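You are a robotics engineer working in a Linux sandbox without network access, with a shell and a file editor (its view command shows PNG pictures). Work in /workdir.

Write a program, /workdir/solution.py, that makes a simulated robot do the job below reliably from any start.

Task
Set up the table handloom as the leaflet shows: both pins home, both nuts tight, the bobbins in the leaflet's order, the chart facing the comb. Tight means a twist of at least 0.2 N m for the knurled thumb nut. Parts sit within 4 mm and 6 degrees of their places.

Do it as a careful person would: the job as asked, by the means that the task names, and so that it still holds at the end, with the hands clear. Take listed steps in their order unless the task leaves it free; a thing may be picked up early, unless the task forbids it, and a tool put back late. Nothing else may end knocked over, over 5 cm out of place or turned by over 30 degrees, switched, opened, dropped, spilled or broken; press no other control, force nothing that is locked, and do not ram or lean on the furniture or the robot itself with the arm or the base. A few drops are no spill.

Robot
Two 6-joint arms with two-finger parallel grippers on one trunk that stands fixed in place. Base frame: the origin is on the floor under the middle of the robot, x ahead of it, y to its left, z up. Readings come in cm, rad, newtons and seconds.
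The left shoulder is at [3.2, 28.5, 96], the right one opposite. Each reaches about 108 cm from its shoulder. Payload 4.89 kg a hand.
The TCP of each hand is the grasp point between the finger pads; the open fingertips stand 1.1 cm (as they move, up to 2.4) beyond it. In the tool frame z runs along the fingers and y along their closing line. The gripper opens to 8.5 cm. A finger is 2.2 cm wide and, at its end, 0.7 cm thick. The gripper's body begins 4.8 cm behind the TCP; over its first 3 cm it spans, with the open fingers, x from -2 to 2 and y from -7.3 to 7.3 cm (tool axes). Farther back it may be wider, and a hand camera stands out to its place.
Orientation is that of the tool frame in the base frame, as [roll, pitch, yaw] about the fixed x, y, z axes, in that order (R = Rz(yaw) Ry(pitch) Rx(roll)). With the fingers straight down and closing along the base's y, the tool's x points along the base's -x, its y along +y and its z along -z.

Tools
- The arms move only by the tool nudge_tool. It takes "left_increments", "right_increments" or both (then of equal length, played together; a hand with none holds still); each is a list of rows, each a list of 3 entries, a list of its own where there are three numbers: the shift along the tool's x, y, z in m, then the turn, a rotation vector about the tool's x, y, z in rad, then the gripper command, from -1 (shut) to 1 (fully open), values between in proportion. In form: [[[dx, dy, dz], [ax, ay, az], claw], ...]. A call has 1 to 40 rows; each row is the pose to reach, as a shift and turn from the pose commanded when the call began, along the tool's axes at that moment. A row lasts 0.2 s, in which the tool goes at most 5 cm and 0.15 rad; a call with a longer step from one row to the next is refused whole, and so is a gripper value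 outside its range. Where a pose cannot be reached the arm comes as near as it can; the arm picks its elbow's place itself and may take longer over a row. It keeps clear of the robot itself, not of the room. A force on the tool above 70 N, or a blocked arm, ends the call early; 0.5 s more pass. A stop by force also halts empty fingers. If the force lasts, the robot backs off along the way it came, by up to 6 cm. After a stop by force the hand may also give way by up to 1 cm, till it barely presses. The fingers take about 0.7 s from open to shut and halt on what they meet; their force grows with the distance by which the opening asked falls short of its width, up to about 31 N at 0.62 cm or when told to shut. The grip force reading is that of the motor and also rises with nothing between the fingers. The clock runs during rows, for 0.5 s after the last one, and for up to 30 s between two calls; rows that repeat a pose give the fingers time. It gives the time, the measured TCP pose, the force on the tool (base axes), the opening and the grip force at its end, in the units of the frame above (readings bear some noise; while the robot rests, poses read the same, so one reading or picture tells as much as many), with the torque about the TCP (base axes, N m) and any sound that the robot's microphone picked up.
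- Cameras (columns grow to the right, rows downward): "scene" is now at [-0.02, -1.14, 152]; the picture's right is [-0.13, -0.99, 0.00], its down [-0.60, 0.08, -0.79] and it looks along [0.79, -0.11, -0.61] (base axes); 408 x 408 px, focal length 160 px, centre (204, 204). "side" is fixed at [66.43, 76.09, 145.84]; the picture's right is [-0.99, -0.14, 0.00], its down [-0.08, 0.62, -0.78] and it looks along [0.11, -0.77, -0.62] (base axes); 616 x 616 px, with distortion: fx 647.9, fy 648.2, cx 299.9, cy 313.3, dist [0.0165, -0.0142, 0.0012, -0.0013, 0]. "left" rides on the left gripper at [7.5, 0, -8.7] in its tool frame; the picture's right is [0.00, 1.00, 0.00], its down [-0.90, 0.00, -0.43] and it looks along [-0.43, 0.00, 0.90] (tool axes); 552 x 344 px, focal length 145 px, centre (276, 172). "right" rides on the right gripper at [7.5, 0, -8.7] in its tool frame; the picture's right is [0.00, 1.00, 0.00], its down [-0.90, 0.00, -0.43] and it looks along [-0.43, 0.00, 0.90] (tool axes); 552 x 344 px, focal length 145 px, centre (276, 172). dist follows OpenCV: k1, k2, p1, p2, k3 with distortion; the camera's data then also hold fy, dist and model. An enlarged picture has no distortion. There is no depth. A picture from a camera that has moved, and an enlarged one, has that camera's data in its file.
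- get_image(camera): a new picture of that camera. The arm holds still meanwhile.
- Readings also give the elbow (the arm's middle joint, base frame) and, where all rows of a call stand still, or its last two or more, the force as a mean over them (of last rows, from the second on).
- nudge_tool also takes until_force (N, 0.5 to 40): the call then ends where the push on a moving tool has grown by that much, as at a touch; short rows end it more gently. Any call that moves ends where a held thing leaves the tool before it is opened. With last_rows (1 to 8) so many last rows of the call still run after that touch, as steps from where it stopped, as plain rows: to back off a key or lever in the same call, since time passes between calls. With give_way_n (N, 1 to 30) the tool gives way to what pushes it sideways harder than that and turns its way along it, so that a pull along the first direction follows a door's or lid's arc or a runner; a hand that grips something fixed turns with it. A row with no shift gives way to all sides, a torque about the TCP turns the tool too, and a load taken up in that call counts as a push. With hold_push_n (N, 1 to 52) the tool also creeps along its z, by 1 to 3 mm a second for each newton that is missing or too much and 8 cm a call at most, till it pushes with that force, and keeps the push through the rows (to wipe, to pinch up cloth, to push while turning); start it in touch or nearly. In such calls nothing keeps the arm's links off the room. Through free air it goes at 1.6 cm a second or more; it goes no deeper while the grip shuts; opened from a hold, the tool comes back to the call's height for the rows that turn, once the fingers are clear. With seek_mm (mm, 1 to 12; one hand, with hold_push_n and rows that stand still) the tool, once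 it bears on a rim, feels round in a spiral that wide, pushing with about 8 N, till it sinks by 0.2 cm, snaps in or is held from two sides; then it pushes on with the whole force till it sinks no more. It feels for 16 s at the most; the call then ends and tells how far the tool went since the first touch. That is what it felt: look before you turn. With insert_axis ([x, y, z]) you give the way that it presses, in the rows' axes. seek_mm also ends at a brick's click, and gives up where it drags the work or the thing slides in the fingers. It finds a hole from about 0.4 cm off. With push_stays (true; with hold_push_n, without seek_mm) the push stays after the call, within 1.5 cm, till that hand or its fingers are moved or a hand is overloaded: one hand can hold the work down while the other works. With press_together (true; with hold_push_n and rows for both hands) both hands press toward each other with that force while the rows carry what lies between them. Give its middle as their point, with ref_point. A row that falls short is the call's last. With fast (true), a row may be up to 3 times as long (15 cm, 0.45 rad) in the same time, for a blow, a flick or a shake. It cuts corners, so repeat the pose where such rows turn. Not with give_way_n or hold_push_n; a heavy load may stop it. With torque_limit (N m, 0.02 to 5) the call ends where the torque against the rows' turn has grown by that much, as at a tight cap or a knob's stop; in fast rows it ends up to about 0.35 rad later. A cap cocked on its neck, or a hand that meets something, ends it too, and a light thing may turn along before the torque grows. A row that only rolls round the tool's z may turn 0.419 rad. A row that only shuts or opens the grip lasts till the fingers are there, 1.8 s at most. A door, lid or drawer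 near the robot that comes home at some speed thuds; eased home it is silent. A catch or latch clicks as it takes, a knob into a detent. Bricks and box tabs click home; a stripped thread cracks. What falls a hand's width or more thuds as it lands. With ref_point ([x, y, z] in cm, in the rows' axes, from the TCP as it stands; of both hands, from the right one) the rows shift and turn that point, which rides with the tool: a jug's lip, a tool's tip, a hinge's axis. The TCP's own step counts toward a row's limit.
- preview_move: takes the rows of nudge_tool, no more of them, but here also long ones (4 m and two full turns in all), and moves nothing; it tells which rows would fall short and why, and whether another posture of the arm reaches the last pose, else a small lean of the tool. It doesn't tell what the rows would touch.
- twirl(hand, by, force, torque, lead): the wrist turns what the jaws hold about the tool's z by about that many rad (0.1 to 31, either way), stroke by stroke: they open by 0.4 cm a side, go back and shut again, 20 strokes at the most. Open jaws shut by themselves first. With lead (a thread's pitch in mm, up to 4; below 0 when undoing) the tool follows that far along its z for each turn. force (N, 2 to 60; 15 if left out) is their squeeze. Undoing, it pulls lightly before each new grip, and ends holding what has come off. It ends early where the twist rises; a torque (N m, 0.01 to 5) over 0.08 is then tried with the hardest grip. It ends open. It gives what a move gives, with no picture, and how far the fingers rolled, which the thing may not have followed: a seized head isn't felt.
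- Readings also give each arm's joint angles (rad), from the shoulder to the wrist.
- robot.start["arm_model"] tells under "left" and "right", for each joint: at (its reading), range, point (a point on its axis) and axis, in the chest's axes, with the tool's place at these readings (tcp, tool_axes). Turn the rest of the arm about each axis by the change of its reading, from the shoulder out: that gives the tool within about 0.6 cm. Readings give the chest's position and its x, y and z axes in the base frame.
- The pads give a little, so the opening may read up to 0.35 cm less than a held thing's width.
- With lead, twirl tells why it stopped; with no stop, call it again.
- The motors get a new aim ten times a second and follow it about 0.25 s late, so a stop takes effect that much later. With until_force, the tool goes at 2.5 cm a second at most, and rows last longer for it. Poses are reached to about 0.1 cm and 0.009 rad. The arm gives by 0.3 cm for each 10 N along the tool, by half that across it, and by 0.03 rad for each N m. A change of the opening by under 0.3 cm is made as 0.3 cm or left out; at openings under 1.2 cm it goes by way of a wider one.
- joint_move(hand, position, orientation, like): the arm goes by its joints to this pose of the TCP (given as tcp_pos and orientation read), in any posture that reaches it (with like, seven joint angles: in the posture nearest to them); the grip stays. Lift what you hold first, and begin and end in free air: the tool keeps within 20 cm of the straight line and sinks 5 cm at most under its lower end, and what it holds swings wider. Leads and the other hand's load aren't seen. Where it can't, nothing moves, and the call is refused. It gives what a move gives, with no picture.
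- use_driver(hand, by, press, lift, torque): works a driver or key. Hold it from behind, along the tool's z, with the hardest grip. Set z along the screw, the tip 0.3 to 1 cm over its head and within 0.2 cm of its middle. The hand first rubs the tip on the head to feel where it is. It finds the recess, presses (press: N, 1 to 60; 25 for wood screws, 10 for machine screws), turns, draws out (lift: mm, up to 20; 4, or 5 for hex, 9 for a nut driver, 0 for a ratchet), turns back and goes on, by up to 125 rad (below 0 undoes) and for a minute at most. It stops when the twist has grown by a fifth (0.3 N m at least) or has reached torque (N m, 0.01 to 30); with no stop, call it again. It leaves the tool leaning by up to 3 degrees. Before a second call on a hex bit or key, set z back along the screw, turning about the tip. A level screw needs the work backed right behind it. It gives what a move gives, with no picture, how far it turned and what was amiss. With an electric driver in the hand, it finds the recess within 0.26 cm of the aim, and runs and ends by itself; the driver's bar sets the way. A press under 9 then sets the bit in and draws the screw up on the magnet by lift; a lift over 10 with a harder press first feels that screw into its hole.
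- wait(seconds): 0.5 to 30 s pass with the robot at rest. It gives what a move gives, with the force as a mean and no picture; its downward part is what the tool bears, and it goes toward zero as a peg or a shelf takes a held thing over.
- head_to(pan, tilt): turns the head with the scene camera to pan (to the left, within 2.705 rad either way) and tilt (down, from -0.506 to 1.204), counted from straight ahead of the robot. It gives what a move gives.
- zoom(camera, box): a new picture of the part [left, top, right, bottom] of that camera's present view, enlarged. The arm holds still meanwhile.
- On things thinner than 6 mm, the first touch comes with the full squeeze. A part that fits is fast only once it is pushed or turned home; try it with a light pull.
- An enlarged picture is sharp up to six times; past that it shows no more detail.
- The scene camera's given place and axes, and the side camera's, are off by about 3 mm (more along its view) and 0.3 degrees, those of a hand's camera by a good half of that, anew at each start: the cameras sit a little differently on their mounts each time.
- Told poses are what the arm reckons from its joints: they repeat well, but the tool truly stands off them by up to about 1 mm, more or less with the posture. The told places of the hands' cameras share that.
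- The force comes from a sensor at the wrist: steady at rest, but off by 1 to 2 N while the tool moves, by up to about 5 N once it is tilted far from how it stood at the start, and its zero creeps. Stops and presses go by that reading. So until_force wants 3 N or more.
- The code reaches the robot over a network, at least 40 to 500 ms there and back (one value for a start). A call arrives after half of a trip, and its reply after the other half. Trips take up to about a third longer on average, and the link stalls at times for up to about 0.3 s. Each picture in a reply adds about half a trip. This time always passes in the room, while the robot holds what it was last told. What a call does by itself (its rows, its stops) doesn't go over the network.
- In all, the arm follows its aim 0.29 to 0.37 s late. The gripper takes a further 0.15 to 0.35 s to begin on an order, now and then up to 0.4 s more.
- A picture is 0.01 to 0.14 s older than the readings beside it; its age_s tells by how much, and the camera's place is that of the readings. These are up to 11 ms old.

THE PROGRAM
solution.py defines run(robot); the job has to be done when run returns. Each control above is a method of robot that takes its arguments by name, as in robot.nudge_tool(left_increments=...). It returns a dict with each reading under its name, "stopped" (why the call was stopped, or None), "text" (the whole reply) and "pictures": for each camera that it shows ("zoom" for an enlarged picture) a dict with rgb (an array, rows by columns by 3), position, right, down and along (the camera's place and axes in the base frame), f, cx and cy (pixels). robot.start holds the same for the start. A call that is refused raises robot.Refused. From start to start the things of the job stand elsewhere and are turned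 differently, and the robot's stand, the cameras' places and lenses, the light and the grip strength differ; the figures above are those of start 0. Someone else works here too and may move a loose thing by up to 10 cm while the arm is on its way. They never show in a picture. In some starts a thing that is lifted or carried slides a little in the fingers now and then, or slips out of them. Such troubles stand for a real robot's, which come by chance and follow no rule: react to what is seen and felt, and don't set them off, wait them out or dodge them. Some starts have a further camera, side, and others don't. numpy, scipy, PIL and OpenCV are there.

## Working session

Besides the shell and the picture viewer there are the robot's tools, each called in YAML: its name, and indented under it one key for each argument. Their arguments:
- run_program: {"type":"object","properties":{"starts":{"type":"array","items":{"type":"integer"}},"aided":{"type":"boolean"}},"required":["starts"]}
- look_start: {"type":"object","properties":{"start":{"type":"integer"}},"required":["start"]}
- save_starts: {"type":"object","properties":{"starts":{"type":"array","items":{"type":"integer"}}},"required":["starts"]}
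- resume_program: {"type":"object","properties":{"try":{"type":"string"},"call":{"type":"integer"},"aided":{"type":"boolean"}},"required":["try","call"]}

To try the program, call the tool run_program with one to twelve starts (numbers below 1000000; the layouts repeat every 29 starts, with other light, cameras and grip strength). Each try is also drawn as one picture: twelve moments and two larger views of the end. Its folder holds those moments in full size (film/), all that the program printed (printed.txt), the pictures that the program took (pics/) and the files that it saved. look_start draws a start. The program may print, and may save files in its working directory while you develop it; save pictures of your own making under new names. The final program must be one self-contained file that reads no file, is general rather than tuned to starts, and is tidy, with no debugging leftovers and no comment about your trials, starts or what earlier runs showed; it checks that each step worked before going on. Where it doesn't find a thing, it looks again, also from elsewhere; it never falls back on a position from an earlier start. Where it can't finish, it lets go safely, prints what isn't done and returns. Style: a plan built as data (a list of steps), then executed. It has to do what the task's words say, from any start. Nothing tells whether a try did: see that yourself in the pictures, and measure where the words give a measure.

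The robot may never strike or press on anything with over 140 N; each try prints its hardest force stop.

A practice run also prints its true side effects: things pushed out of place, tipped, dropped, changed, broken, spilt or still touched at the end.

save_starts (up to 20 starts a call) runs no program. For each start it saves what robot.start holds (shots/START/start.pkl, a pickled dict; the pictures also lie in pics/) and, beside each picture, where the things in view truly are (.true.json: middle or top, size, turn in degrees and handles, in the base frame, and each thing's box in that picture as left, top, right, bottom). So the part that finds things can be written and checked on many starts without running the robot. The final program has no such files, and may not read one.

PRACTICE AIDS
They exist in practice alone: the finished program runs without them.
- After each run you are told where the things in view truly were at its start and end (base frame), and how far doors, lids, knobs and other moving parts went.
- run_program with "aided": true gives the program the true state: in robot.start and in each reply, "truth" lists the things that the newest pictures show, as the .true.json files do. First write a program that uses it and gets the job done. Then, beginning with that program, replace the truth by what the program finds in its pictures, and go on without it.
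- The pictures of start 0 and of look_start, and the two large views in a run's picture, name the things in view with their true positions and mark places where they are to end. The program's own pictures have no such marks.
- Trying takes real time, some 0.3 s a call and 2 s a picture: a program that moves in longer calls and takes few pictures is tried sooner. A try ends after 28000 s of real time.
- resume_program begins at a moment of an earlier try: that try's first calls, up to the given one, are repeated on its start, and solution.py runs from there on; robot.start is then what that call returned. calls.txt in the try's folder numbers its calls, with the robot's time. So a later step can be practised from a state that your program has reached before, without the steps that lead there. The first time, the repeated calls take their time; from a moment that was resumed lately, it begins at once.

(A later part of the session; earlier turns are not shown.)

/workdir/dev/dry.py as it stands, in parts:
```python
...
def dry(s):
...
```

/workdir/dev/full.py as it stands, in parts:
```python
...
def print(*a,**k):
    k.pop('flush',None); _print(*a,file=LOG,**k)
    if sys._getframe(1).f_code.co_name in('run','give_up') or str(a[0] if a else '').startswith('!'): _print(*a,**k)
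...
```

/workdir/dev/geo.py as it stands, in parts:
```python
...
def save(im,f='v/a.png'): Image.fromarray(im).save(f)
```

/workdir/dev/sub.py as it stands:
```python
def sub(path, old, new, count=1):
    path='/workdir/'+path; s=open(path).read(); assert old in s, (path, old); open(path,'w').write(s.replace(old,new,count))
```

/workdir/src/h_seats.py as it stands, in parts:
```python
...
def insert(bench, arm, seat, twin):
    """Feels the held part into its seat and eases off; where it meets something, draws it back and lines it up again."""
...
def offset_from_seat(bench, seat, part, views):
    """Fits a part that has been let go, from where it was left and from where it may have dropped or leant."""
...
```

```bash
cd /workdir; cat dev/debug.py dev/full.py dev/dry.py dev/fake.py dev/build.py dev/sub.py dev/v.py
```

```text
# ==== DEV ONLY
import os, pickle, time, traceback
np.set_printoptions(precision=2, suppress=True, linewidth=200)
def show(T): return f'{np.round(T[:3,3],2)}{np.round(Rotation.from_matrix(T[:3,:3]).as_euler("xyz",degrees=True),1)}'
_count = [0]
def overlay(view, sightings, up=1.0):
    im = cv2.resize(np.clip(view.tone**2-6,0,255), None, fx=up, fy=up, interpolation=cv2.INTER_CUBIC); im = (255*(np.clip(im,0,255)/255.)**0.7).astype(np.uint8)
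    for s in sightings:
        if s.view is view:
            for p, n, w in zip(view.project(carry(s.thing.pose, s.points)), s.normals, s.misses()[1]):
                q = (p+0.5)*up-0.5; t = n[::-1]*(1,-1)*1.2
                cv2.line(im, tuple(((q-t)*16).astype(int)), tuple(((q+t)*16).astype(int)), (0,255,0) if w > .4 else (255,0,255), 1, cv2.LINE_AA, 4)
    return im
_adjust = adjust
QUIET = [0]
def adjust(free, seen, views, others, *a, **k):
    before = [b.pose.copy() for b in free]
    r = _adjust(free, seen, views, others, *a, **k)
    if QUIET[0]: return r
    _count[0] += 1
    print(f'  fit{_count[0]}', '; '.join(f'{b.name or "cam"} {b.support:.2f}/{b.shown:.1f} d{carry(b.pose,b.pivot)-carry(p,b.pivot)}{np.degrees(to_twist(b.pose@inverse(p))[3:]).round(1)}' for b, p in zip(free, before) if b.name))
    if not os.environ.get('NOPIC'):
        ims = [overlay(v, r) for v in views[:6]]; h = max(i.shape[0] for i in ims)
        cv2.imwrite(f'fit{_count[0]:03d}.jpg', np.hstack([np.pad(i, ((0,h-i.shape[0]),(0,3),(0,0))) for i in ims])[..., ::-1], [cv2.IMWRITE_JPEG_QUALITY, 85])
    return r
_move = Arm.move
def _logged(self, waypoints, *a, **k):
    r = _move(self, waypoints, *a, **k); T = waypoints[-1]
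    if 'slip' in r['text'] or 'left the' in r['text']: print('  TEXT', r['text'][-300:])
    if k.get('until_force') or k.get('hold_push_n') or k.get('torque_limit') or self.stopped or VERBOSE:
        print(f'  t{r["time_s"]} {self.name} -> {show(T)} err{self.pose[:3,3]-T[:3,3]} F{r[self.name+"_contact_force"]} gap{self.gap} {self.stopped or ""}')
    return r
Arm.move = _logged
VERBOSE = False
class Counted:
    def __init__(self, robot):
        self.robot, self.start, self.n = robot, dict(robot.start), 0
        if 'left' not in (self.start.get('pictures') or {}) or 'scene' not in self.start['pictures']:
            self.start['pictures'] = {c: robot.get_image(camera=c)['pictures'][c] for c in ('left', 'right', 'scene')}; self.n = 3
    def __getattr__(self, name):
        f = getattr(self.robot, name)
        if name == 'Refused': return f
        def call(**k):
            self.n += 1; r = f(**k)
            for line in r.get('text', '').split('\n'):
                if 'sound' in line.lower() or 'heard' in line.lower(): print('  SOUND', line[:200])
            return r
        return call
def why(bench, arm, tool):
    names = ['room'] + [t.name for t in bench.things if t is not arm.load] + ['ohand', 'owrist', 'ofore']
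    load = [(arm.load.shape, tool @ arm.load.local)] if arm.load else []
    out = []
    for mn, m in zip(['hand', 'wrist', 'fore', 'load'], arm.limbs(tool) + load):
        for n, o in zip(names, bench.obstacles(arm.load) + bench.other(arm).limbs()):
            r = Bench.room([m], [o], 1.8)
            if r < 1.8: out.append(f'{mn}/{n} {r:.2f}')
    p = arm.posture(tool)
    print('   at', show(tool), np.array(p[:4]) if p else None, out)
_route = Bench.route
def _r(self, arm, target, m):
    r = _route(self, arm, target, m)
    if r is None: why(self, arm, arm.pose); why(self, arm, target)
    elif VERBOSE: print('  route', [p[:3,3].round() for p in r])
    return r
Bench.route = _r
BENCH = [None]; PICS = [0]
_binit = Bench.__init__
def _bi(self, robot): _binit(self, robot); BENCH[0] = self
Bench.__init__ = _bi
_vinit = View.__init__
def _vi(self, picture, *a):
    _vinit(self, picture, *a); self.key = (np.round(picture['position'], 2).tolist(), round(float(picture['f']), 1), round(float(picture['cx']), 1), round(float(picture['cy']), 1))
View.__init__ = _vi
KINDS = {k.name: k for k in globals().copy().values() if isinstance(k, Kind)}
def dump_body(bench, t):
    ref = lambda a: None if a is None else next((arm.name for arm in bench.arms if arm.hand is a), None) or bench.things.index(a)
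    return dict(name=t.name, kind=t.kind and t.kind.name, local=t.local, prior=t.prior, anchor=ref(t.anchor), spread=t.spread, pivot=t.pivot,
                extra={k: v for k, v in vars(t).items() if k not in ('name', 'kind', 'local', 'prior', 'anchor', 'spread', 'pivot', 'shape')})
def snapshot(bench):
    return dict(head=bench.head.mount.pose, things=[dump_body(bench, t) for t in bench.things], loom={k: bench.things.index(t) for k, t in bench.loom.items()},
                arms=[dict(pose=a.pose, gap=a.gap, claw=a.claw, grasp=a.grasp, mount=a.camera.mount.pose, load=a.load and bench.things.index(a.load)) for a in bench.arms],
                extra={k: v for k, v in vars(bench).items() if k in ('wanted', 'achieved')})
def other_shape(name):
    return KINDS[name].shape
def restore(bench, s, poses=False):
    bench.things = [Body(np.eye(4), ASTRAY, KINDS[d['kind']].shape if d['kind'] else other_shape(d['name']), d['name'], KINDS.get(d['kind'])) for d in s['things']]
    for t, d in zip(bench.things, s['things']):
        t.local, t.prior, t.spread, t.pivot = d['local'], d['prior'], d['spread'], d['pivot']; vars(t).update(d['extra'])
        a = d['anchor']; t.anchor = None if a is None else bench.arms[a == 'right'].hand if isinstance(a, str) else bench.things[a]
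    bench.loom = {k: bench.things[i] for k, i in s['loom'].items()}; vars(bench).update(s['extra'])
    bench.head.mount.put(s.get('head', bench.head.mount.pose), HEAD_CAMERA)
    for a, d in zip(bench.arms, s['arms']):
        a.claw = d['claw']; a.grasp = d.get('grasp', 0); a.camera.mount.put(d['mount'], CALIBRATED, pivot=carry(inverse(LENS), Z)); a.load = None if d['load'] is None else bench.things[d['load']]
        if poses: a.hand.local, a.gap = d['pose'], d['gap']
_adjust2 = adjust
def adjust(free, seen, views, others, *a, **k):
    bench = BENCH[0]
    if not QUIET[0] and bench and all(t in bench.things for t in seen) and not os.environ.get('NOPIC'):
        s = snapshot(bench); s.update(free=[bench.things.index(t) for t in free if t in bench.things], seen=[bench.things.index(t) for t in seen],
            views=[(v.key, v.mount.pose, v.mount in free) for v in views])
        pickle.dump(s, open(f'fit{_count[0]+1:03d}.pkl', 'wb'))
    return _adjust2(free, seen, views, others, *a, **k)

import sys
LOG=open('log.txt','w',buffering=1); _print=print; RESUME=None; SKIP=()
def print(*a,**k):
    k.pop('flush',None); _print(*a,file=LOG,**k)
    if sys._getframe(1).f_code.co_name in('run','give_up') or str(a[0] if a else '').startswith('!'): _print(*a,**k)
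NOW=[0]
_read=Arm.read
def _rd(self,reply): NOW[0]=reply.get('time_s',NOW[0]); return _read(self,reply)
Arm.read=_rd
_twirl=Arm.twirl
def _tw(self,*a):
    r=_twirl(self,*a); print(f'  t{NOW[0]} twirl {r:.2f} {show(self.pose)} gap{self.gap} {self.stopped or ""}'); return r
Arm.twirl=_tw
_bi2=Bench.__init__
def _bi3(self,robot):
    _bi2(self,robot)
    if RESUME: restore(self,RESUME)
Bench.__init__=_bi3
_lose=Bench.lose
def _ls(self,t): print(f'! lost {t.name} {t.support:.2f}/{t.shown:.1f} at {t.middle}'); _lose(self,t)
Bench.lose=_ls
def _tell(name):
    f=globals()[name]
    def g(*a,**k):
        print(f' > {name} t{NOW[0]}',*[x.name for x in a if isinstance(x,(Arm,Body,Seat))]); return f(*a,**k)
    globals()[name]=g
for _n in('lay_down','hand_over','find_in_hand','close_in','line_up','check_seated'): _tell(_n)
LASTV=[0]; _ov=overview
def overview(*a): LASTV[0]=_ov(*a); return LASTV[0]
def _quiet(name):
    f=globals()[name]
    def g(bench,*a):
        q=QUIET[0]; QUIET[0]=1; part=a[1] if name=='offset_from_seat' else a[0].load; p=part.pose.copy()
        try: r=f(bench,*a)
        finally: QUIET[0]=q
        print(f'  {name} {np.round(r,2)} support {part.support:.2f} moved {part.middle-carry(p,part.shape.middle)} {gap_between(p,part.pose)[1]:.1f}deg'); return r
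    globals()[name]=g
_quiet('offset_from_seat'); _quiet('find_in_hand')
_mis=misplacement
def misplacement(kind,pose,goal):
    r=_mis(kind,pose,goal)
    if sys._getframe(1).f_code.co_name=='check_seated': print(f'  misplaced {r:.2f}')
    return r
def _wrap(step):
    def act(bench):
        n=bench.robot.n; print(f'== {step.name} call {n} t{NOW[0]} cpu{time.process_time():.0f}')
        pickle.dump(snapshot(bench),open(f'state_{n}.pkl','wb')); QUIET[0]=step is _PLAN[1]
        try: step.act(bench)
        except Trouble: _print(f'[call {n}-{bench.robot.n} t{NOW[0]:.0f}]',end=' '); raise
        except Exception: traceback.print_exc(file=sys.stdout); traceback.print_exc(file=LOG); raise
        finally:
            if step is _PLAN[0] or QUIET[0]: print('  mounts',*[show(a.camera.mount.pose) for a in bench.arms])
            if QUIET[0]:
                print('  stock',' '.join(f'{t.name[:4]}{t.support:.2f}/{t.shown:.1f}' for t in bench.things),'missing',missing(bench))
                cv2.imwrite(f'stock_{n}.jpg',np.vstack([np.pad(i,((0,2),(0,max(0,1700-i.shape[1])),(0,0)))[:,:1700] for i in [overlay(v,[s for t in bench.things for s in [Sighting(v,t,bench.things)] if len(s.points) and not s.match(0.08)]) for v in LASTV[0]]])[...,::-1],[cv2.IMWRITE_JPEG_QUALITY,85])
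    return step._replace(act=act,is_done=lambda b:step.is_done(b) or any(s in step.name for s in SKIP))
_PLAN=PLAN; PLAN=[_wrap(s) for s in PLAN]
_run=run
def run(robot):
    robot=Counted(robot); _run(robot); pickle.dump(snapshot(BENCH[0]),open(f'state_{robot.n}.pkl','wb')); print(f'end call {robot.n} t{NOW[0]} cpu{time.process_time():.0f}')
exec(open('/workdir/dev/base.py').read())
from fake import Fake
import warnings; warnings.simplefilter('ignore')
os.chdir('/tmp'); LAY=layouts()
class V: mount=None
Bench.look=Bench.watch=lambda *a,**k:[V]
def adjust(free,seen,*a,**k):
    for t in seen: t.support=0.8; t.shown=1
Camera.picture=lambda *a:None
View=lambda *a:V
Arm.move=_move
def seed(bench,s):
    items=LAY[s]; B,L=frames(items); R=B@shift(31.9,0,0)@turn(Z,2)
    def add(kind,pose): bench.things.append(Body(pose,ON_TABLE,kind.shape,kind.name,kind)); return bench.things[-1]
    bench.loom['base']=add(BASE,B); add(HOLDER,L); add(RACK,R); add(LEAFLET,B@shift(-12,19,0)@turn(Z,-8))
    for x in(4.5,-8.5): add(UPRIGHT,L@shift(x,16.23,.6))
    for x in(8.5,-5): add(PIN,L@shift(x,-6.3,1.4)@turn(Z,90))
    add(COMB,L@shift(7.5,7.73,.6)); add(CHART,L@shift(-6.03,7.73,.6))
    for x in(-2.03,10.5): add(NUT,L@shift(x,13.74,.6))
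    bench.wanted=np.random.rand(6,3)
    for x,c in zip((-11,-6.6,-2.2,2.2,6.6,11),(1,3,5,0,2,4)): add(BOBBIN,L@shift(x,0,.6)).colour=bench.wanted[c]
    for kind,name,xs in((RAIL,'rail',[-10]),(BEAM,'beam',[-5,0]),(ROD,'rod',[4.5,8.5])):
        got=[i for i in items if name in i[0]]
        for i in got: add(kind,shift(*i[1])@turn(Z,i[2])@turn(X,i[3] if kind is RAIL else 0)@shift(*-kind.shape.middle))
        for x in xs[::-1]+[13,17,21]:
            p=R@shift(x,0,1.6-kind.shape.low[2])@turn(Z,90)
            if len(bench.all(kind))<len(xs) and bench.room([(kind.shape,p)],[(t.shape,t.pose) for t in bench.things[4:]],1)>=1: add(kind,p)
    bench.achieved|={'calibrated'}
for name in('lay_down','hand_over','draw_base_near'):
    def wrap(f,name=name):
        def g(*a,**k):
            b=a[0].base.pose.copy(); r=f(*a,**k); print(' ',name,a[1].name if len(a)>1 else show(inverse(b)@a[0].base.pose),bool(r),end=';'); return r
        return g
    globals()[name]=wrap(globals()[name])
PLAN[2]=PLAN[2]._replace(act=draw_base_near)
def dry(s):
    f=Fake(s); bench=Bench(f); seed(bench,s); f.width=lambda h:bench.arms[h=='right'].grasp
    for a in bench.arms: a.hand.local=shift(78,27*a.side,110)@tool_axes(0,10); f.r[a.name+'_tcp_pos']=a.pose[:3,3]; f.r[a.name+'_orientation']=Rotation.from_matrix(a.pose[:3,:3]).as_euler('xyz')
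    bench.achieved.add('surveyed'); t0=time.process_time(); print('==',s,end=' ')
    for step in PLAN:
        if not step.is_done(bench):
            t=time.process_time()
            try: step.act(bench)
            except Trouble as e: print('TROUBLE',step.name,e); break
            if time.process_time()-t>8: print(' slow',step.name,round(time.process_time()-t),end=';')
    print(' robot',f.r['time_s'],'cpu',round(time.process_time()-t0),flush=True)
    return bench
if __name__=='__main__':
    for s in sys.argv[1:]: dry(int(s))
# kinematic dry run without pictures
import numpy as np,pickle
from scipy.spatial.transform import Rotation
class Fake:
    class Refused(Exception): pass
    def __init__(s,start): s.start=pickle.load(open(f'/workdir/shots/{start}/start.pkl','rb')); s.r=dict(s.start); s.r['stopped']=None; s.r['text']=''; s.tw=0; s.width=lambda h:0
    def twirl(s,hand,by,**k):
        s.tw+=by; t=s.tw>39; s.r['time_s']+=9
        if s.tw>42: s.tw=0
        s.r[hand+'_finger_gap']=4.0; s.r[hand+'g']=0
        return dict(s.r,stopped='the twist' if t else None,**{'fingers rolled':0.01 if t else by})
    def nudge_tool(s,**k):
        for h in('left','right'):
            rows=k.get(h+'_increments')
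            if not rows: continue
            assert len(rows)<=40
            p=np.zeros(3);q=Rotation.identity()
            for d,a,g in rows:
                assert np.linalg.norm(np.array(d)-p)<=.05 and (Rotation.from_rotvec(a)*q.inv()).magnitude()<=.15 and -1<=g<=1
                p=np.array(d);q=Rotation.from_rotvec(a)
            R=Rotation.from_euler('xyz',s.r[h+'_orientation'])
            s.r[h+'_tcp_pos']=np.array(s.r[h+'_tcp_pos'])+100*R.apply(p); s.r[h+'_orientation']=(R*q).as_euler('xyz')
            key=h+'g'
            if g>-1: s.r[h+'_finger_gap']=(g+1)*4.25
            elif s.r.get(key,1)>-1: s.r[h+'_finger_gap']=s.width(h)
            s.r[key]=g; s.r['time_s']=round(s.r['time_s']+.2*len(rows)+.7,1)
        return dict(s.r)
# build.py [extra files...] [-r state.pkl]
import sys,glob,base64
args=sys.argv[1:]; tail=''
if '-r' in args:
    i=args.index('-r'); tail=f"\nimport base64\nRESUME=pickle.loads(base64.b64decode({base64.b64encode(open(args[i+1],'rb').read())!r}))\n"; del args[i:i+2]
open('/workdir/solution.py','w').write(''.join(open(f).read() for f in sorted(glob.glob('/workdir/src/*.py'))+args)+tail)
def sub(path, old, new, count=1):
    path='/workdir/'+path; s=open(path).read(); assert old in s, (path, old); open(path,'w').write(s.replace(old,new,count))
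exec(open('/workdir/dev/base.py').read())
from fake import Fake
from PIL import Image
def pics_of(run):
    out=[]
    for j in sorted(glob.glob(f'/workdir/runs/{run}/pics/*.json')):
        if j.endswith('true.json'): continue
        d=json.load(open(j)); d['file']=j[:-4]+'png'; out.append(d)
    return out
_P={}
def load_fit(run,k):
    """bench and views as they were just before fit k"""
    s=pickle.load(open(f'/workdir/runs/{run}/fit{k:03d}.pkl','rb')); st=int(run.split('start')[1])
    f=Fake(st%29); bench=Bench(f); restore(bench,s,poses=True)
    if run not in _P: _P[run]=pics_of(run)
    views=[]
    for key,mount,free in s['views']:
        d=next(d for d in _P[run] if np.allclose(d['position'],key[0],atol=.011) and abs(d['f']-key[1])<.11 and abs(d['cx']-key[2])<.11 and abs(d['cy']-key[3])<.11 and (st:=1) and int(os.path.basename(d['file'])[:3])>=s.get('pic',0))
        cands=[e for e in _P[run] if all(np.allclose(e[q],d[q],atol=.011) for q in('position','f','cx','cy'))]
        t=os.path.getmtime(f'/workdir/runs/{run}/fit{k:03d}.pkl'); d=cands[0] if len(cands)==1 else min(cands,key=lambda e:abs(os.path.getmtime(e['file'])-t))
        views.append(View(dict(d,rgb=np.float32(Image.open(d['file']).convert('RGB'))),Body(mount,HAND_CAMERA),bench.limbs())); views[-1].free=free
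    return bench,views,[bench.things[i] for i in s['free']],[bench.things[i] for i in s['seen']]
def rect(view,pose,xr,zr,s=36,y=0):
    xs=np.arange(xr[0],xr[1],1/s); zs=np.arange(zr[1],zr[0],-1/s); G=np.stack(np.broadcast_arrays(xs[None],y,zs[:,None]),-1)
    im=view.sample(view.project(carry(pose,G.reshape(-1,3))).reshape(len(zs),len(xs),2))**2-6; im=(255*(np.clip(im,0,255)/255)**.7).astype(np.uint8)
    for x in range(math.ceil(xr[0]),math.ceil(xr[1])): cv2.line(im,(round((x-xr[0])*s),0),(round((x-xr[0])*s),8),(0,255,255))
    for z in range(math.ceil(zr[0]),math.ceil(zr[1])): cv2.line(im,(0,round((zr[1]-z)*s)),(8,round((zr[1]-z)*s)),(0,255,255))
    return im
```

```bash
cd /workdir; python3 - <<'E'
import sys; sys.path.insert(0,'dev')
from sub import sub
sub('dev/dry.py',"Camera.picture=lambda *a:None","def offset_from_seat(bench,seat,part,views): part.support=.8; return np.zeros(3)\nCamera.picture=lambda *a:None")
E
time python3 dev/dry.py 16 21; python3 dev/build.py dev/debug.py dev/full.py; cp -r src bak/src_0135
```

```text
== 16   draw_base_near [-1.65 -5.13  0.  ][0. 0. 9.] False;  lay_down left True; robot 1056.6 cpu 30
== 21   draw_base_near [ 1.23 -6.46  0.  ][ 0.  0. 12.] False;  lay_down left True;  lay_down left True; robot 1077.6 cpu 32
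real	1m3.994s
user	1m3.708s
sys	0m0.122s
```

run_program:
  starts: [0,7,20,3]

```text
start 0: the program ran to its end; ended at 227 s after 171 calls; force stops 0; side effects: none; picture: runs/019_start0/film.png
truly, at the start (base frame, cm): loom base middle [80.5, -7.0, 76.6], turned -90.0 degrees; locking pin middle [68.1, 30.1, 75.4], turned -5.0 degrees; loom upright middle [89.7, 17.3, 85.7], turned -95.0 degrees; locking pin middle [67.0, 16.7, 75.4], turned -5.0 degrees; loom upright middle [90.7, 30.3, 85.7], turned -95.0 degrees; warp beam middle [80.1, -33.9, 76.7], turned 5.0 degrees; warp beam middle [80.5, -38.9, 76.7], turned 5.0 degrees; head rail middle [85.1, -28.7, 77.4], turned 1.0 degrees; heddle rod middle [88.6, -49.2, 75.9], turned -159.0 degrees; red wool bobbin middle [73.7, 20.9, 76.4], turned -95.0 degrees; blue wool bobbin middle [73.3, 16.6, 76.4], turned -95.0 degrees; yellow wool bobbin middle [74.4, 29.7, 76.4], turned -95.0 degrees; cream wool bobbin middle [74.8, 34.1, 76.4], turned -95.0 degrees; green wool bobbin middle [73.0, 12.2, 76.4], turned -95.0 degrees; black wool bobbin middle [74.1, 25.3, 76.4], turned -95.0 degrees; carpet chart middle [82.0, 28.5, 79.6], turned -95.0 degrees
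truly, at the end (base frame, cm): loom base middle [80.6, -7.0, 76.6], turned -90.0 degrees; locking pin middle [71.0, 23.9, 75.3], turned -1.0 degrees; loom upright middle [80.6, 3.5, 86.9], turned -90.0 degrees; locking pin middle [79.7, 3.5, 77.3], turned -90.0 degrees; loom upright middle [80.5, -17.5, 86.9], turned -90.0 degrees; warp beam middle [80.1, -33.9, 76.7], turned 5.0 degrees; warp beam middle [80.5, -38.9, 76.7], turned 5.0 degrees; head rail middle [85.1, -28.7, 77.4], turned 1.0 degrees; heddle rod middle [88.6, -49.2, 75.9], turned -159.0 degrees; red wool bobbin middle [73.7, 20.9, 76.4], turned -95.0 degrees; blue wool bobbin middle [73.3, 16.6, 76.4], turned -95.0 degrees; yellow wool bobbin middle [74.4, 29.7, 76.4], turned -95.0 degrees; cream wool bobbin middle [74.8, 34.1, 76.4], turned -95.0 degrees; green wool bobbin middle [73.0, 12.2, 76.4], turned -95.0 degrees; black wool bobbin middle [74.1, 25.3, 76.4], turned -95.0 degrees; carpet chart middle [82.0, 28.5, 79.6], turned -95.0 degrees
[call 75-83 t164] put the right pin in place: the fingers missed the pin
! lost pin 0.13/6.0 at [68.56 29.57 75.4 ]
[call 99-99 t172] put the right pin in place: no grip gets at the pin
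[call 113-113 t172] put the right pin in place: no grip gets at the pin
[call 127-127 t172] put the right pin in place: no grip gets at the pin
[call 141-141 t172] put the right pin in place: no grip gets at the pin
[call 155-155 t172] put the right pin in place: no grip gets at the pin
not done: put the right pin in place; put the comb in place; put the chart in place; put the lower beam in place; put the front rod in place; put the back rod in place; put the upper beam in place; put the head rail in place; put the left nut in place; tighten the left nut; put the right nut in place; tighten the right nut; put the bobbin 6 in place; put the bobbin 5 in place; put the bobbin 4 in place; put the bobbin 3 in place; put the bobbin 2 in place; put the bobbin 1 in place; inspect the loom
end call 171 t227.0 cpu51

start 7: the program ran to its end; ended at 1402 s after 547 calls; force stops 0; side effects: none; picture: runs/019_start7/film.png
truly, at the start (base frame, cm): loom base middle [73.3, 3.6, 76.6], turned -88.0 degrees; locking pin middle [63.0, 40.0, 75.4], turned 0.0 degrees; loom upright middle [85.5, 29.0, 85.7], turned -90.0 degrees; locking pin middle [63.0, 26.5, 75.4], turned 0.0 degrees; loom upright middle [85.5, 42.0, 85.7], turned -90.0 degrees; warp beam middle [74.6, -23.1, 76.7], turned 4.0 degrees; warp beam middle [74.8, -28.1, 76.7], turned 3.0 degrees; head rail middle [77.6, -15.0, 76.3], turned 33.0 degrees; heddle rod middle [73.4, -46.1, 75.4], turned -126.0 degrees; red wool bobbin middle [69.3, 31.3, 76.4], turned -90.0 degrees; blue wool bobbin middle [69.3, 26.9, 76.4], turned -90.0 degrees; yellow wool bobbin middle [69.3, 40.1, 76.4], turned -90.0 degrees; cream wool bobbin middle [69.3, 44.5, 76.4], turned -90.0 degrees; green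 wool bobbin middle [69.3, 22.5, 76.4], turned -90.0 degrees; black wool bobbin middle [69.3, 35.7, 76.4], turned -90.0 degrees; carpet chart middle [77.0, 39.5, 79.6], turned -90.0 degrees
truly, at the end (base frame, cm): loom base middle [73.5, 3.6, 76.6], turned -89.0 degrees; locking pin middle [72.8, -6.8, 77.3], turned -89.0 degrees; loom upright middle [73.2, 14.1, 86.9], turned -89.0 degrees; locking pin middle [72.3, 14.1, 77.3], turned -88.0 degrees; loom upright middle [73.8, -6.8, 86.9], turned -89.0 degrees; warp beam middle [71.4, 3.5, 82.5], turned -88.0 degrees; warp beam middle [71.5, 3.6, 92.9], turned -88.0 degrees; head rail middle [73.5, 3.6, 97.6], turned 92.0 degrees; heddle rod middle [75.6, 3.7, 87.9], turned 91.0 degrees; red wool bobbin middle [73.3, 11.2, 98.8], turned -164.0 degrees; blue wool bobbin middle [73.5, 5.2, 98.8], turned 152.0 degrees; yellow wool bobbin middle [73.6, 2.1, 98.8], turned 31.0 degrees; cream wool bobbin middle [73.4, 8.1, 98.8], turned -164.0 degrees; green wool bobbin middle [73.7, -0.9, 98.8], turned -58.0 degrees; black wool bobbin middle [73.8, -3.9, 98.8], turned -128.0 degrees; carpet chart middle [79.2, 3.8, 80.8], turned -88.0 degrees
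[call 215-218 t394] put the head rail in place: the head rail is not where it was
[call 238-242 t416] put the head rail in place: the head rail is not where it was
the loom is set up
end call 547 t1401.2 cpu109

start 20: the program ran to its end; ended at 376 s after 257 calls; force stops 0; side effects: none; picture: runs/019_start20/film.png
truly, at the start (base frame, cm): loom base middle [75.5, -2.0, 76.6], turned -90.0 degrees; locking pin middle [63.5, 34.3, 75.4], turned -1.0 degrees; loom upright middle [85.8, 22.9, 85.7], turned -91.0 degrees; locking pin middle [63.3, 20.8, 75.4], turned -1.0 degrees; loom upright middle [86.1, 35.9, 85.7], turned -91.0 degrees; warp beam middle [74.5, -29.0, 76.7], turned 0.0 degrees; warp beam middle [74.5, -34.0, 76.7], turned 0.0 degrees; head rail middle [73.8, -21.6, 77.4], turned 165.0 degrees; heddle rod middle [75.0, -47.1, 74.9], turned 1.0 degrees; red wool bobbin middle [69.7, 25.5, 76.4], turned -91.0 degrees; blue wool bobbin middle [69.6, 21.1, 76.4], turned -91.0 degrees; yellow wool bobbin middle [69.8, 34.3, 76.4], turned -91.0 degrees; cream wool bobbin middle [69.9, 38.7, 76.4], turned -91.0 degrees; green wool bobbin middle [69.5, 16.7, 76.4], turned -91.0 degrees; black wool bobbin middle [69.7, 29.9, 76.4], turned -91.0 degrees; carpet chart middle [77.5, 33.5, 79.6], turned -91.0 degrees
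truly, at the end (base frame, cm): loom base middle [75.6, -2.0, 76.6], turned -90.0 degrees; locking pin middle [74.6, -12.5, 77.3], turned -90.0 degrees; loom upright middle [75.6, 8.5, 86.9], turned -90.0 degrees; locking pin middle [74.7, 8.4, 77.3], turned -90.0 degrees; loom upright middle [75.6, -12.5, 86.9], turned -90.0 degrees; warp beam middle [73.5, -2.0, 82.5], turned 90.0 degrees; warp beam middle [74.5, -34.0, 76.7], turned 0.0 degrees; head rail middle [73.8, -21.6, 77.4], turned 165.0 degrees; heddle rod middle [75.0, -47.1, 74.9], turned 1.0 degrees; red wool bobbin middle [69.7, 25.5, 76.4], turned -91.0 degrees; blue wool bobbin middle [69.6, 21.1, 76.4], turned -91.0 degrees; yellow wool bobbin middle [69.8, 34.3, 76.4], turned -91.0 degrees; cream wool bobbin middle [69.9, 38.7, 76.4], turned -91.0 degrees; green wool bobbin middle [69.5, 16.7, 76.4], turned -91.0 degrees; black wool bobbin middle [69.7, 29.9, 76.4], turned -91.0 degrees; carpet chart middle [81.3, -2.0, 80.8], turned -90.0 degrees
[call 169-169 t288] put the back rod in place: no grip gets at the rod
[call 185-185 t306] put the back rod in place: no grip gets at the rod
[call 199-199 t306] put the back rod in place: no grip gets at the rod
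[call 213-213 t306] put the back rod in place: no grip gets at the rod
[call 227-227 t306] put the back rod in place: no grip gets at the rod
[call 241-241 t306] put the back rod in place: no grip gets at the rod
not done: put the back rod in place; put the upper beam in place; put the head rail in place; put the left nut in place; tighten the left nut; put the right nut in place; tighten the right nut; put the bobbin 6 in place; put the bobbin 5 in place; put the bobbin 4 in place; put the bobbin 3 in place; put the bobbin 2 in place; put the bobbin 1 in place; inspect the loom
end call 257 t376.4 cpu117

start 3: the program ran to its end; ended at 1451 s after 534 calls; force stops 0; side effects: none; picture: runs/019_start3/film.png
truly, at the start (base frame, cm): loom base middle [75.0, -3.6, 76.6], turned -102.0 degrees; locking pin middle [62.1, 34.5, 75.4], turned -3.0 degrees; loom upright middle [84.0, 22.4, 85.7], turned -93.0 degrees; locking pin middle [61.4, 21.0, 75.4], turned -3.0 degrees; loom upright middle [84.7, 35.3, 85.7], turned -93.0 degrees; warp beam middle [75.4, -33.1, 76.7], turned 3.0 degrees; warp beam middle [75.7, -38.1, 76.7], turned 3.0 degrees; head rail middle [76.5, -24.3, 77.4], turned -166.0 degrees; heddle rod middle [76.2, -46.6, 76.1], turned 3.0 degrees; red wool bobbin middle [67.9, 25.5, 76.4], turned -93.0 degrees; blue wool bobbin middle [67.7, 21.1, 76.4], turned -93.0 degrees; yellow wool bobbin middle [68.4, 34.3, 76.4], turned -93.0 degrees; cream wool bobbin middle [68.6, 38.7, 76.4], turned -93.0 degrees; green wool bobbin middle [67.5, 16.7, 76.4], turned -93.0 degrees; black wool bobbin middle [68.2, 29.9, 76.4], turned -93.0 degrees; carpet chart middle [76.0, 33.3, 79.6], turned -93.0 degrees
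truly, at the end (base frame, cm): loom base middle [75.2, -3.6, 76.6], turned -102.0 degrees; locking pin middle [72.1, -13.6, 77.3], turned -103.0 degrees; loom upright middle [77.4, 6.7, 86.9], turned -103.0 degrees; locking pin middle [76.5, 7.0, 77.3], turned -102.0 degrees; loom upright middle [73.1, -13.8, 86.9], turned -102.0 degrees; warp beam middle [73.1, -3.1, 82.5], turned 78.0 degrees; warp beam middle [73.2, -3.0, 92.9], turned 78.0 degrees; head rail middle [75.2, -3.6, 97.6], turned -102.0 degrees; heddle rod middle [73.2, -3.1, 87.9], turned 78.0 degrees; red wool bobbin middle [76.8, 3.7, 98.8], turned -15.0 degrees; blue wool bobbin middle [75.5, -2.1, 98.8], turned -61.0 degrees; yellow wool bobbin middle [75.0, -5.0, 98.8], turned 30.0 degrees; cream wool bobbin middle [76.1, 0.9, 98.8], turned -30.0 degrees; green wool bobbin middle [74.3, -8.0, 98.8], turned -75.0 degrees; black wool bobbin middle [73.7, -10.8, 98.8], turned -60.0 degrees; carpet chart middle [80.8, -4.7, 80.8], turned -102.0 degrees
[call 128-136 t265] put the lower beam in place: the beam slipped out of the fingers
! lost beam 0.78/1.7 at [ 75.22 -33.11  80.02]
the loom is set up
end call 534 t1449.5 cpu103
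```

View /workdir/runs/019_start7/film.png

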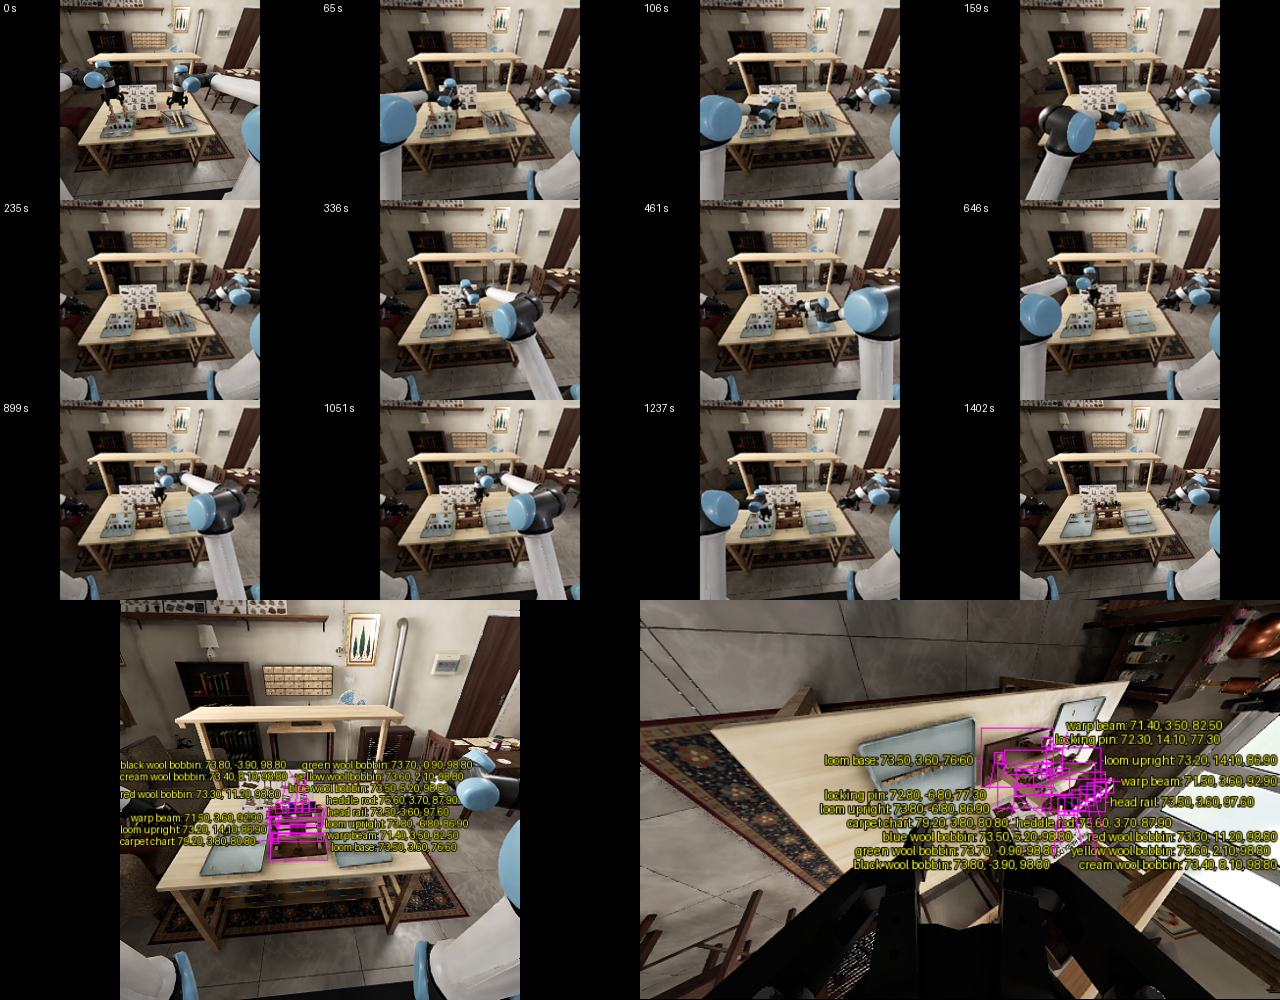

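```bash
cd /workdir; cut -c1-220 runs/019_start0/log.txt | head -90
```

```text
== calibrate the cameras call 0 t0.0 cpu1
  fit1 
  fit2 
  mounts [-0.12  0.    0.08][-0. -0.  0.] [ 0.01 -0.15 -0.16][0. 0. 0.]
== find the parts and read the leaflet call 6 t6.6 cpu1
  mounts [-0.13 -0.03  0.09][-0.1  0.1  0.1] [ 0.03 -0.11 -0.17][ 0.2 -0.1  0.1]
  stock base0.69/7.1 tray0.51/6.5 rack0.55/6.3 leaf0.77/5.7 upri0.76/7.5 upri0.77/7.0 char0.77/6.3 comb0.72/6.7 bobb0.86/7.8 bobb0.84/8.0 bobb0.83/7.8 bobb0.79/7.7 bobb0.81/7.3 bobb0.81/7.6 pin0.80/6.1 pin0.73/6.1 nut0.8
== put the left upright in place call 23 t6.6 cpu31
 > close_in t47.5 left
  fit3 upright 0.72/2.0 d[ 0.04 -0.02 -0.03][0.1 0.1 0. ]
  t57.0 left -> [89.36 17.33 94.35][179.9  15.  175.3] err[ 0.06  0.02 -0.05] F[0.0, 0.0, 1.2] gap3.0 
 > line_up t61.1 left left upright
  fit4 base 0.64/6.8 d[ 0.12 -0.03 -0.05][-0.   0.1  0. ]; upright 0.77/6.1 d[-0.04  0.02  0.09][-0.2 -0.3  0.3]
  t69.8 left -> [80.42  3.46 95.3 ][179.8  14.4 179.5] err[-0.04  0.08  0.19] F[-1.3, -0.5, 4.5] gap1.59 
 > check_seated t74.6 left left upright upright
  fit5 base 0.70/7.4 d[-0.07 -0.01  0.08][-0.   0.  -0.2]; upright 0.77/6.7 d[-0.13 -0.03  0.04][ 0.7 -0.   0.3]
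  offset_from_seat [ 0.02 -0.1   0.04] support 0.76 moved [-0.   -0.01  0.  ] 0.1deg
  fit6 upright 0.77/6.7 d[-0.04  0.    0.03][ 0.1 -0.3  0.2]
== put the right upright in place call 41 t74.6 cpu32
 > close_in t74.6 left
  fit7 upright 0.74/2.0 d[ 0.02 -0.03 -0.01][ 0.   0.1 -0.5]
  t86.0 left -> [90.09 30.31 94.23][179.9  29.9 174.9] err[-0.02 -0.06 -0.07] F[0.1, -0.9, 1.4] gap3.0 
 > line_up t90.2 left right upright
  fit8 base 0.65/6.7 d[ 0.   -0.04 -0.1 ][-0.   0.   0.1]; upright 0.75/6.4 d[-0.01 -0.01 -0.05][ 0.  -0.1  0.1]
  t103.6 left -> [ 79.86 -17.54  95.27][-179.9   29.2  179.8] err[-0.01  0.04  0.11] F[0.3, -0.1, 3.4] gap1.59 
 > check_seated t108.0 left right upright upright
  fit9 base 0.68/7.6 d[0.   0.08 0.08][0. 0. 0.]; upright 0.78/7.0 d[-0.04 -0.01  0.03][ 0.2  0.2 -0.2]
  offset_from_seat [ 0.06 -0.02 -0.05] support 0.78 moved [ 0. -0. -0.] 0.0deg
  fit10 upright 0.77/7.0 d[ 0.01 -0.03 -0.04][ 0.1 -0.1  0.1]
== put the left pin in place call 58 t108.0 cpu34
 > close_in t108.0 left
  fit11 pin 0.68/1.7 d[ 0.05  0.01 -0.02][ 0.1 -0.1  0. ]
  t122.1 left -> [66.78 12.78 77.59][-180.    22.6  -94.7] err[0.02 0.02 0.07] F[-0.1, 0.7, 0.8] gap3.0 
 > line_up t126.1 left left pin
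  fit12 base 0.61/6.7 d[ 0.11 -0.05 -0.09][ 0.  -0.  -0.1]; pin 0.74/4.8 d[ 0.09 -0.02 -0.02][0.  0.4 0.1]
  t138.3 left -> [75.98  3.49 79.66][-180.    22.6  179.8] err[-0.12  0.01  0.02] F[-4.9, -0.3, 2.1] gap1.59 
 > check_seated t143.3 left left pin pin
  fit13 base 0.63/6.9 d[-0.09 -0.01  0.1 ][-0.  -0.  -0.2]; pin 0.73/5.3 d[-0.26 -0.03  0.04][-1.2 -0.1 -0.4]
  offset_from_seat [ 0.04 -0.04 -0.06] support 0.73 moved [-0.   -0.01  0.01] 0.3deg
  fit14 pin 0.72/5.3 d[-0.04 -0.01 -0.03][-0.1 -0.1 -0. ]
== put the right pin in place call 75 t143.3 cpu36
 > close_in t143.3 left
  fit15 pin 0.73/1.7 d[ 0.03  0.04 -0.  ][ 0.1 -0.1 -0.1]
  t157.2 left -> [67.87 26.25 77.6 ][-180.    22.6  -94.7] err[0.06 0.02 0.04] F[-0.7, 0.3, 0.4] gap3.0 
put the right pin in place: the fingers missed the pin
== find the parts and read the leaflet call 83 t164.0 cpu36
! lost pin 0.13/6.0 at [68.56 29.57 75.4 ]
  mounts [-0.13 -0.03  0.09][-0.1  0.1  0.1] [ 0.03 -0.11 -0.17][ 0.2 -0.1  0.1]
  stock base0.64/7.1 tray0.54/6.4 rack0.55/6.2 leaf0.78/5.7 upri0.72/7.1 upri0.70/7.4 char0.75/6.3 comb0.71/5.6 bobb0.83/7.8 bobb0.81/8.0 bobb0.80/7.4 bobb0.76/7.2 bobb0.81/7.3 bobb0.83/7.2 pin0.75/5.4 nut0.82/7.0 nut0.8
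== put the right pin in place call 99 t171.7 cpu40
put the right pin in place: no grip gets at the pin
== find the parts and read the leaflet call 99 t171.7 cpu41
  mounts [-0.13 -0.03  0.09][-0.1  0.1  0.1] [ 0.03 -0.11 -0.17][ 0.2 -0.1  0.1]
  stock base0.64/7.1 tray0.54/6.4 rack0.56/6.2 leaf0.77/5.7 upri0.72/7.1 upri0.71/7.4 char0.75/6.3 comb0.70/5.7 bobb0.83/7.8 bobb0.81/8.0 bobb0.81/7.4 bobb0.77/7.2 bobb0.82/7.3 bobb0.83/7.2 pin0.76/5.4 nut0.83/7.0 nut0.8
== put the right pin in place call 113 t171.7 cpu42
put the right pin in place: no grip gets at the pin
== find the parts and read the leaflet call 113 t171.7 cpu43
  mounts [-0.13 -0.03  0.09][-0.1  0.1  0.1] [ 0.03 -0.11 -0.17][ 0.2 -0.1  0.1]
  stock base0.64/7.1 tray0.54/6.4 rack0.56/6.2 leaf0.77/5.7 upri0.72/7.1 upri0.71/7.4 char0.75/6.3 comb0.70/5.7 bobb0.82/7.6 bobb0.81/8.0 bobb0.80/7.4 bobb0.76/7.2 bobb0.81/7.3 bobb0.83/7.2 pin0.75/5.4 nut0.82/7.0 nut0.8
== put the right pin in place call 127 t171.7 cpu44
put the right pin in place: no grip gets at the pin
== find the parts and read the leaflet call 127 t171.7 cpu45
  mounts [-0.13 -0.03  0.09][-0.1  0.1  0.1] [ 0.03 -0.11 -0.17][ 0.2 -0.1  0.1]
  stock base0.64/7.1 tray0.54/6.4 rack0.56/6.2 leaf0.77/5.7 upri0.72/7.1 upri0.70/7.3 char0.75/6.3 comb0.71/5.7 bobb0.83/7.8 bobb0.81/8.0 bobb0.81/7.4 bobb0.76/7.2 bobb0.81/7.3 bobb0.84/7.2 pin0.75/5.4 nut0.83/7.0 nut0.8
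== put the right pin in place call 141 t171.7 cpu47
put the right pin in place: no grip gets at the pin
== find the parts and read the leaflet call 141 t171.7 cpu47
  mounts [-0.13 -0.03  0.09][-0.1  0.1  0.1] [ 0.03 -0.11 -0.17][ 0.2 -0.1  0.1]
  stock base0.64/7.1 tray0.54/6.4 rack0.56/6.2 leaf0.77/5.7 upri0.72/7.1 upri0.71/7.3 char0.75/6.3 comb0.71/5.6 bobb0.83/7.8 bobb0.80/8.0 bobb0.81/7.4 bobb0.76/7.2 bobb0.81/7.3 bobb0.82/7.6 pin0.76/5.4 nut0.83/7.0 nut0.8
== put the right pin in place call 155 t171.7 cpu49
put the right pin in place: no grip gets at the pin
== find the parts and read the leaflet call 155 t171.7 cpu49
  mounts [-0.13 -0.03  0.09][-0.1  0.1  0.1] [ 0.03 -0.11 -0.17][ 0.2 -0.1  0.1]
  stock base0.64/7.1 tray0.54/6.4 rack0.56/6.2 leaf0.77/5.7 upri0.72/7.1 upri0.70/7.4 char0.75/6.3 comb0.70/5.7 bobb0.83/7.8 bobb0.82/8.0 bobb0.80/7.4 bobb0.76/7.2 bobb0.81/7.3 bobb0.83/7.2 pin0.75/5.4 nut0.83/7.0 nut0.8
not done: put the right pin in place; put the comb in place; put the chart in place; put the lower beam in place; put the front rod in place; put the back rod in place; put the upper beam in place; put the head rail in p
end call 171 t227.0 cpu51
```

```bash
cd /workdir; cat dev/d2.py dev/base.py; ls runs/019_start20/ | grep -v fit; grep -n "rod" runs/019_start20/log.txt | cut -c1-200 | head -20
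```

```text
__name__='x'
exec(open('/workdir/dev/dry.py').read())
def explain(bench,stop,arm,grips,n=6):
    names=['room']+[t.name for t in bench.things if t is not stop.part]
    opts=sorted(((a+g.cost,i,j) for i,g in enumerate(grips) for j,a in enumerate(stop.awkwardness(g))))[:n]
    for a,i,j in opts:
        g=grips[i]; tool=stop.poses[j]@g.pose; out=[]
        for tn,t,gap in [('at',tool,g.width+OPENING),('off',stand_off(arm,tool),g.width+OPENING),('hov',shift(*stop.way[0])@tool,g.width)] if len(stop.way) else []:
            if not arm.posture(t): out.append(tn+' unreach'); continue
            for mn,m in zip(['hand','wrist','fore'],arm.limbs(t,gap)):
                for nm,o in zip(names,bench.obstacles(stop.part)):
                    r=Bench.room([m],[o],0.3)
                    if r<0.3: out.append(f'{tn}:{mn}/{nm} {r:.2f}')
        print('  ',arm.name,round(a,2),show(tool),round(stop.hindrance(arm,g,stop.poses[j]),2),out)
import sys,glob,os
sys.path.insert(0,'/workdir/dev')
for _f in sorted(glob.glob('/workdir/src/*.py'))+['/workdir/dev/debug.py']: exec(compile(open(_f).read(),_f,'exec'),globals())
from geo import hcat,vcat,save,ortho
def small(a,s): return cv2.resize(a,None,fx=s,fy=s,interpolation=cv2.INTER_AREA)
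class Replay:
    def __init__(s,f): s.start,s.log=pickle.load(open(f,'rb')); s.i=0
    def __getattr__(s,name):
        def call(**k):
            n,_,r=s.log[s.i]; s.i+=1; assert n==name,(n,name,s.i)
            return dict(r,pictures={c:dict(p,rgb=cv2.imdecode(p['rgb'],-1)) for c,p in r['pictures'].items()})
        return call
def logged_views(run):
    """bench restored from state.pkl, and the views of the log (tiles joined)"""
    rp=Replay(f'/workdir/runs/{run}/log.pkl'); bench=Bench(rp); restore(bench,pickle.load(open(f'/workdir/runs/{run}/state.pkl','rb')))
    cams={c.name:c for c in [a.camera for a in bench.arms]+[bench.head]}; groups=[]
    for n,k,r in rp.log:
        if n=='nudge_tool':
            for a in bench.arms: a.read(r)
            groups.append(None)
        if n=='zoom':
            p=dict(r['pictures']['zoom']); p['rgb']=cv2.imdecode(p['rgb'],-1)
            if groups[-1] and groups[-1][0]==k['camera'] and abs(groups[-1][1][0]['f']-p['f'])<1: groups[-1][1].append(p)
            else: groups.append((k['camera'],[p],bench.limbs()))
    views=[]
    for cam,tiles,limbs in filter(None,groups):
        cols=sum(abs(t['cy']-tiles[0]['cy'])<5 for t in tiles)
        rgb=joined([joined([t['rgb'] for t in tiles[i:i+cols]],1) for i in range(0,len(tiles),cols)],0)
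        views.append(View(dict(tiles[0],rgb=rgb),cams[cam].mount,limbs)); views[-1].name=cam
    return bench,views,rp.start.get('truth')
def errors(bench,truth):
    out=[]
    for t in truth:
        c=np.array(t['centre']); b=min((b for b in bench.things if b.kind not in(HOLDER,RACK)),key=lambda b:np.linalg.norm(b.middle-c)); out.append((b.name,b.middle-c))
    return out
import re,json
def layouts():
    out={}
    for blk in open('/workdir/dev/summ.txt').read().split('== ')[1:]:
        L=blk.strip().split('\n'); s=int(L[0].split()[0]); items=[]
        for l in L[1:]:
            m=re.match(r'\s*(.*?) (\[.*?\]) (\[.*?\]) (\S+) (\S+) ',l+' ')
            items.append((m[1],np.array(json.loads(m[2])),float(m[4]),float(m[5])))
        if s<29: out[s]=items
    return out
def frames(items):
    g=lambda n:[i for i in items if n in i[0]]
    b=g('base')[0]; B=shift(*b[1][:2],74)@turn(Z,b[2])
    c,e=g('cream')[0][1],g('green')[0][1]; L=shift(*((c+e)/2)[:2],74)@turn(Z,heading(e-c))
    return B,L
calls.txt
film
film.png
log.txt
pics
printed.txt
solution.py
state_0.pkl
state_114.pkl
state_132.pkl
state_151.pkl
state_169.pkl
state_185.pkl
state_199.pkl
state_213.pkl
state_227.pkl
state_23.pkl
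state_241.pkl
state_257.pkl
state_45.pkl
state_6.pkl
state_62.pkl
state_79.pkl
state_96.pkl
stock_169.jpg
stock_185.jpg
stock_199.jpg
stock_213.jpg
stock_227.jpg
stock_241.jpg
stock_6.jpg
7:  stock base0.70/6.7 tray0.48/6.5 rack0.60/6.2 leaf0.78/5.7 upri0.77/7.0 upri0.74/7.1 char0.72/6.1 comb0.68/6.5 bobb0.78/7.2 bobb0.76/7.2 bobb0.75/7.4 bobb0.74/7.2 bobb0.78/6.9 bobb0.78/5.4 pin0.74/
86:== put the front rod in place call 151 t253.0 cpu44
88:  fit32 rod 0.79/2.5 d[-0.08  0.07  0.02][ 2.1 -0.3  0.1]
90: > line_up t271.1 right front rod
91:  fit33 base 0.60/3.9 d[ 0.11 -0.01 -0.19][ 0.  -0.  -0.2]; rod 0.74/4.9 d[0.14 0.08 0.03][-0.3 -0.  -0. ]; upright 0.55/2.6 d[ 0.16 -0.01 -0.18][-0.1 -0.  -0.2]; upright 0.69/4.1 d[ 0.05  0.   -0.
93: > check_seated t288.4 right front rod rod
94:  fit34 base 0.64/4.4 d[-0.07  0.02  0.13][0.  0.  0.1]; rod 0.75/4.5 d[-0.1   0.03  0.  ][-0.   0.1  0. ]; upright 0.70/4.1 d[-0.08  0.    0.14][-0.1 -0.1  0.1]; upright 0.71/4.6 d[-0.02  0.01  0.
96:  fit35 rod 0.72/6.8 d[-0.01 -0.07  0.02][-0.1  0.  -0.1]
97:== put the back rod in place call 169 t288.4 cpu48
98:put the back rod in place: no grip gets at the rod
101:  stock base0.65/6.7 tray0.48/6.5 rack0.66/6.1 leaf0.79/5.7 upri0.73/6.8 upri0.72/6.8 char0.66/5.7 comb0.65/6.4 bobb0.76/7.2 bobb0.74/7.2 bobb0.73/7.4 bobb0.72/7.2 bobb0.75/6.9 bobb0.78/5.4 pin0.5
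102:== put the back rod in place call 185 t306.2 cpu60
103:put the back rod in place: no grip gets at the rod
106:  stock base0.65/6.7 tray0.48/6.5 rack0.66/6.1 leaf0.79/5.7 upri0.72/6.8 upri0.71/6.8 char0.66/5.7 comb0.64/6.4 bobb0.76/7.2 bobb0.73/7.2 bobb0.74/7.4 bobb0.72/7.2 bobb0.75/6.9 bobb0.77/5.5 pin0.5
107:== put the back rod in place call 199 t306.2 cpu71
108:put the back rod in place: no grip gets at the rod
111:  stock base0.65/6.7 tray0.48/6.5 rack0.66/6.1 leaf0.79/5.7 upri0.73/6.8 upri0.71/6.8 char0.66/5.7 comb0.64/6.4 bobb0.76/7.2 bobb0.73/7.2 bobb0.74/7.4 bobb0.73/7.2 bobb0.75/6.9 bobb0.76/5.7 pin0.5
112:== put the back rod in place call 213 t306.2 cpu82
113:put the back rod in place: no grip gets at the rod
116:  stock base0.65/6.7 tray0.47/6.5 rack0.66/6.1 leaf0.79/5.7 upri0.71/6.8 upri0.71/6.8 char0.66/5.7 comb0.65/6.4 bobb0.76/7.2 bobb0.74/7.2 bobb0.74/7.4 bobb0.72/7.2 bobb0.74/6.9 bobb0.76/5.7 pin0.5
```

```bash
cd /workdir; python3 - <<'E'
from PIL import Image
a=Image.open('runs/019_start20/stock_169.jpg'); b=Image.open('runs/019_start0/stock_83.jpg'); print(a.size,b.size)
E
```

```text
(1700, 1790) (1700, 1790)
```

```bash
cd /workdir; python3 - <<'E'
from PIL import Image
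a=Image.open('runs/019_start20/stock_169.jpg'); b=Image.open('runs/019_start0/stock_83.jpg')
o=Image.new('RGB',(1400,480)); o.paste(a.crop((0,690,1700,1380)).resize((850,345)),(0,0)); o.paste(b.crop((0,0,1100,690)).resize((550,345)),(850,0)); o.crop((0,0,1400,345)).save('v/a.png')
E
```

```text
(no output)
```

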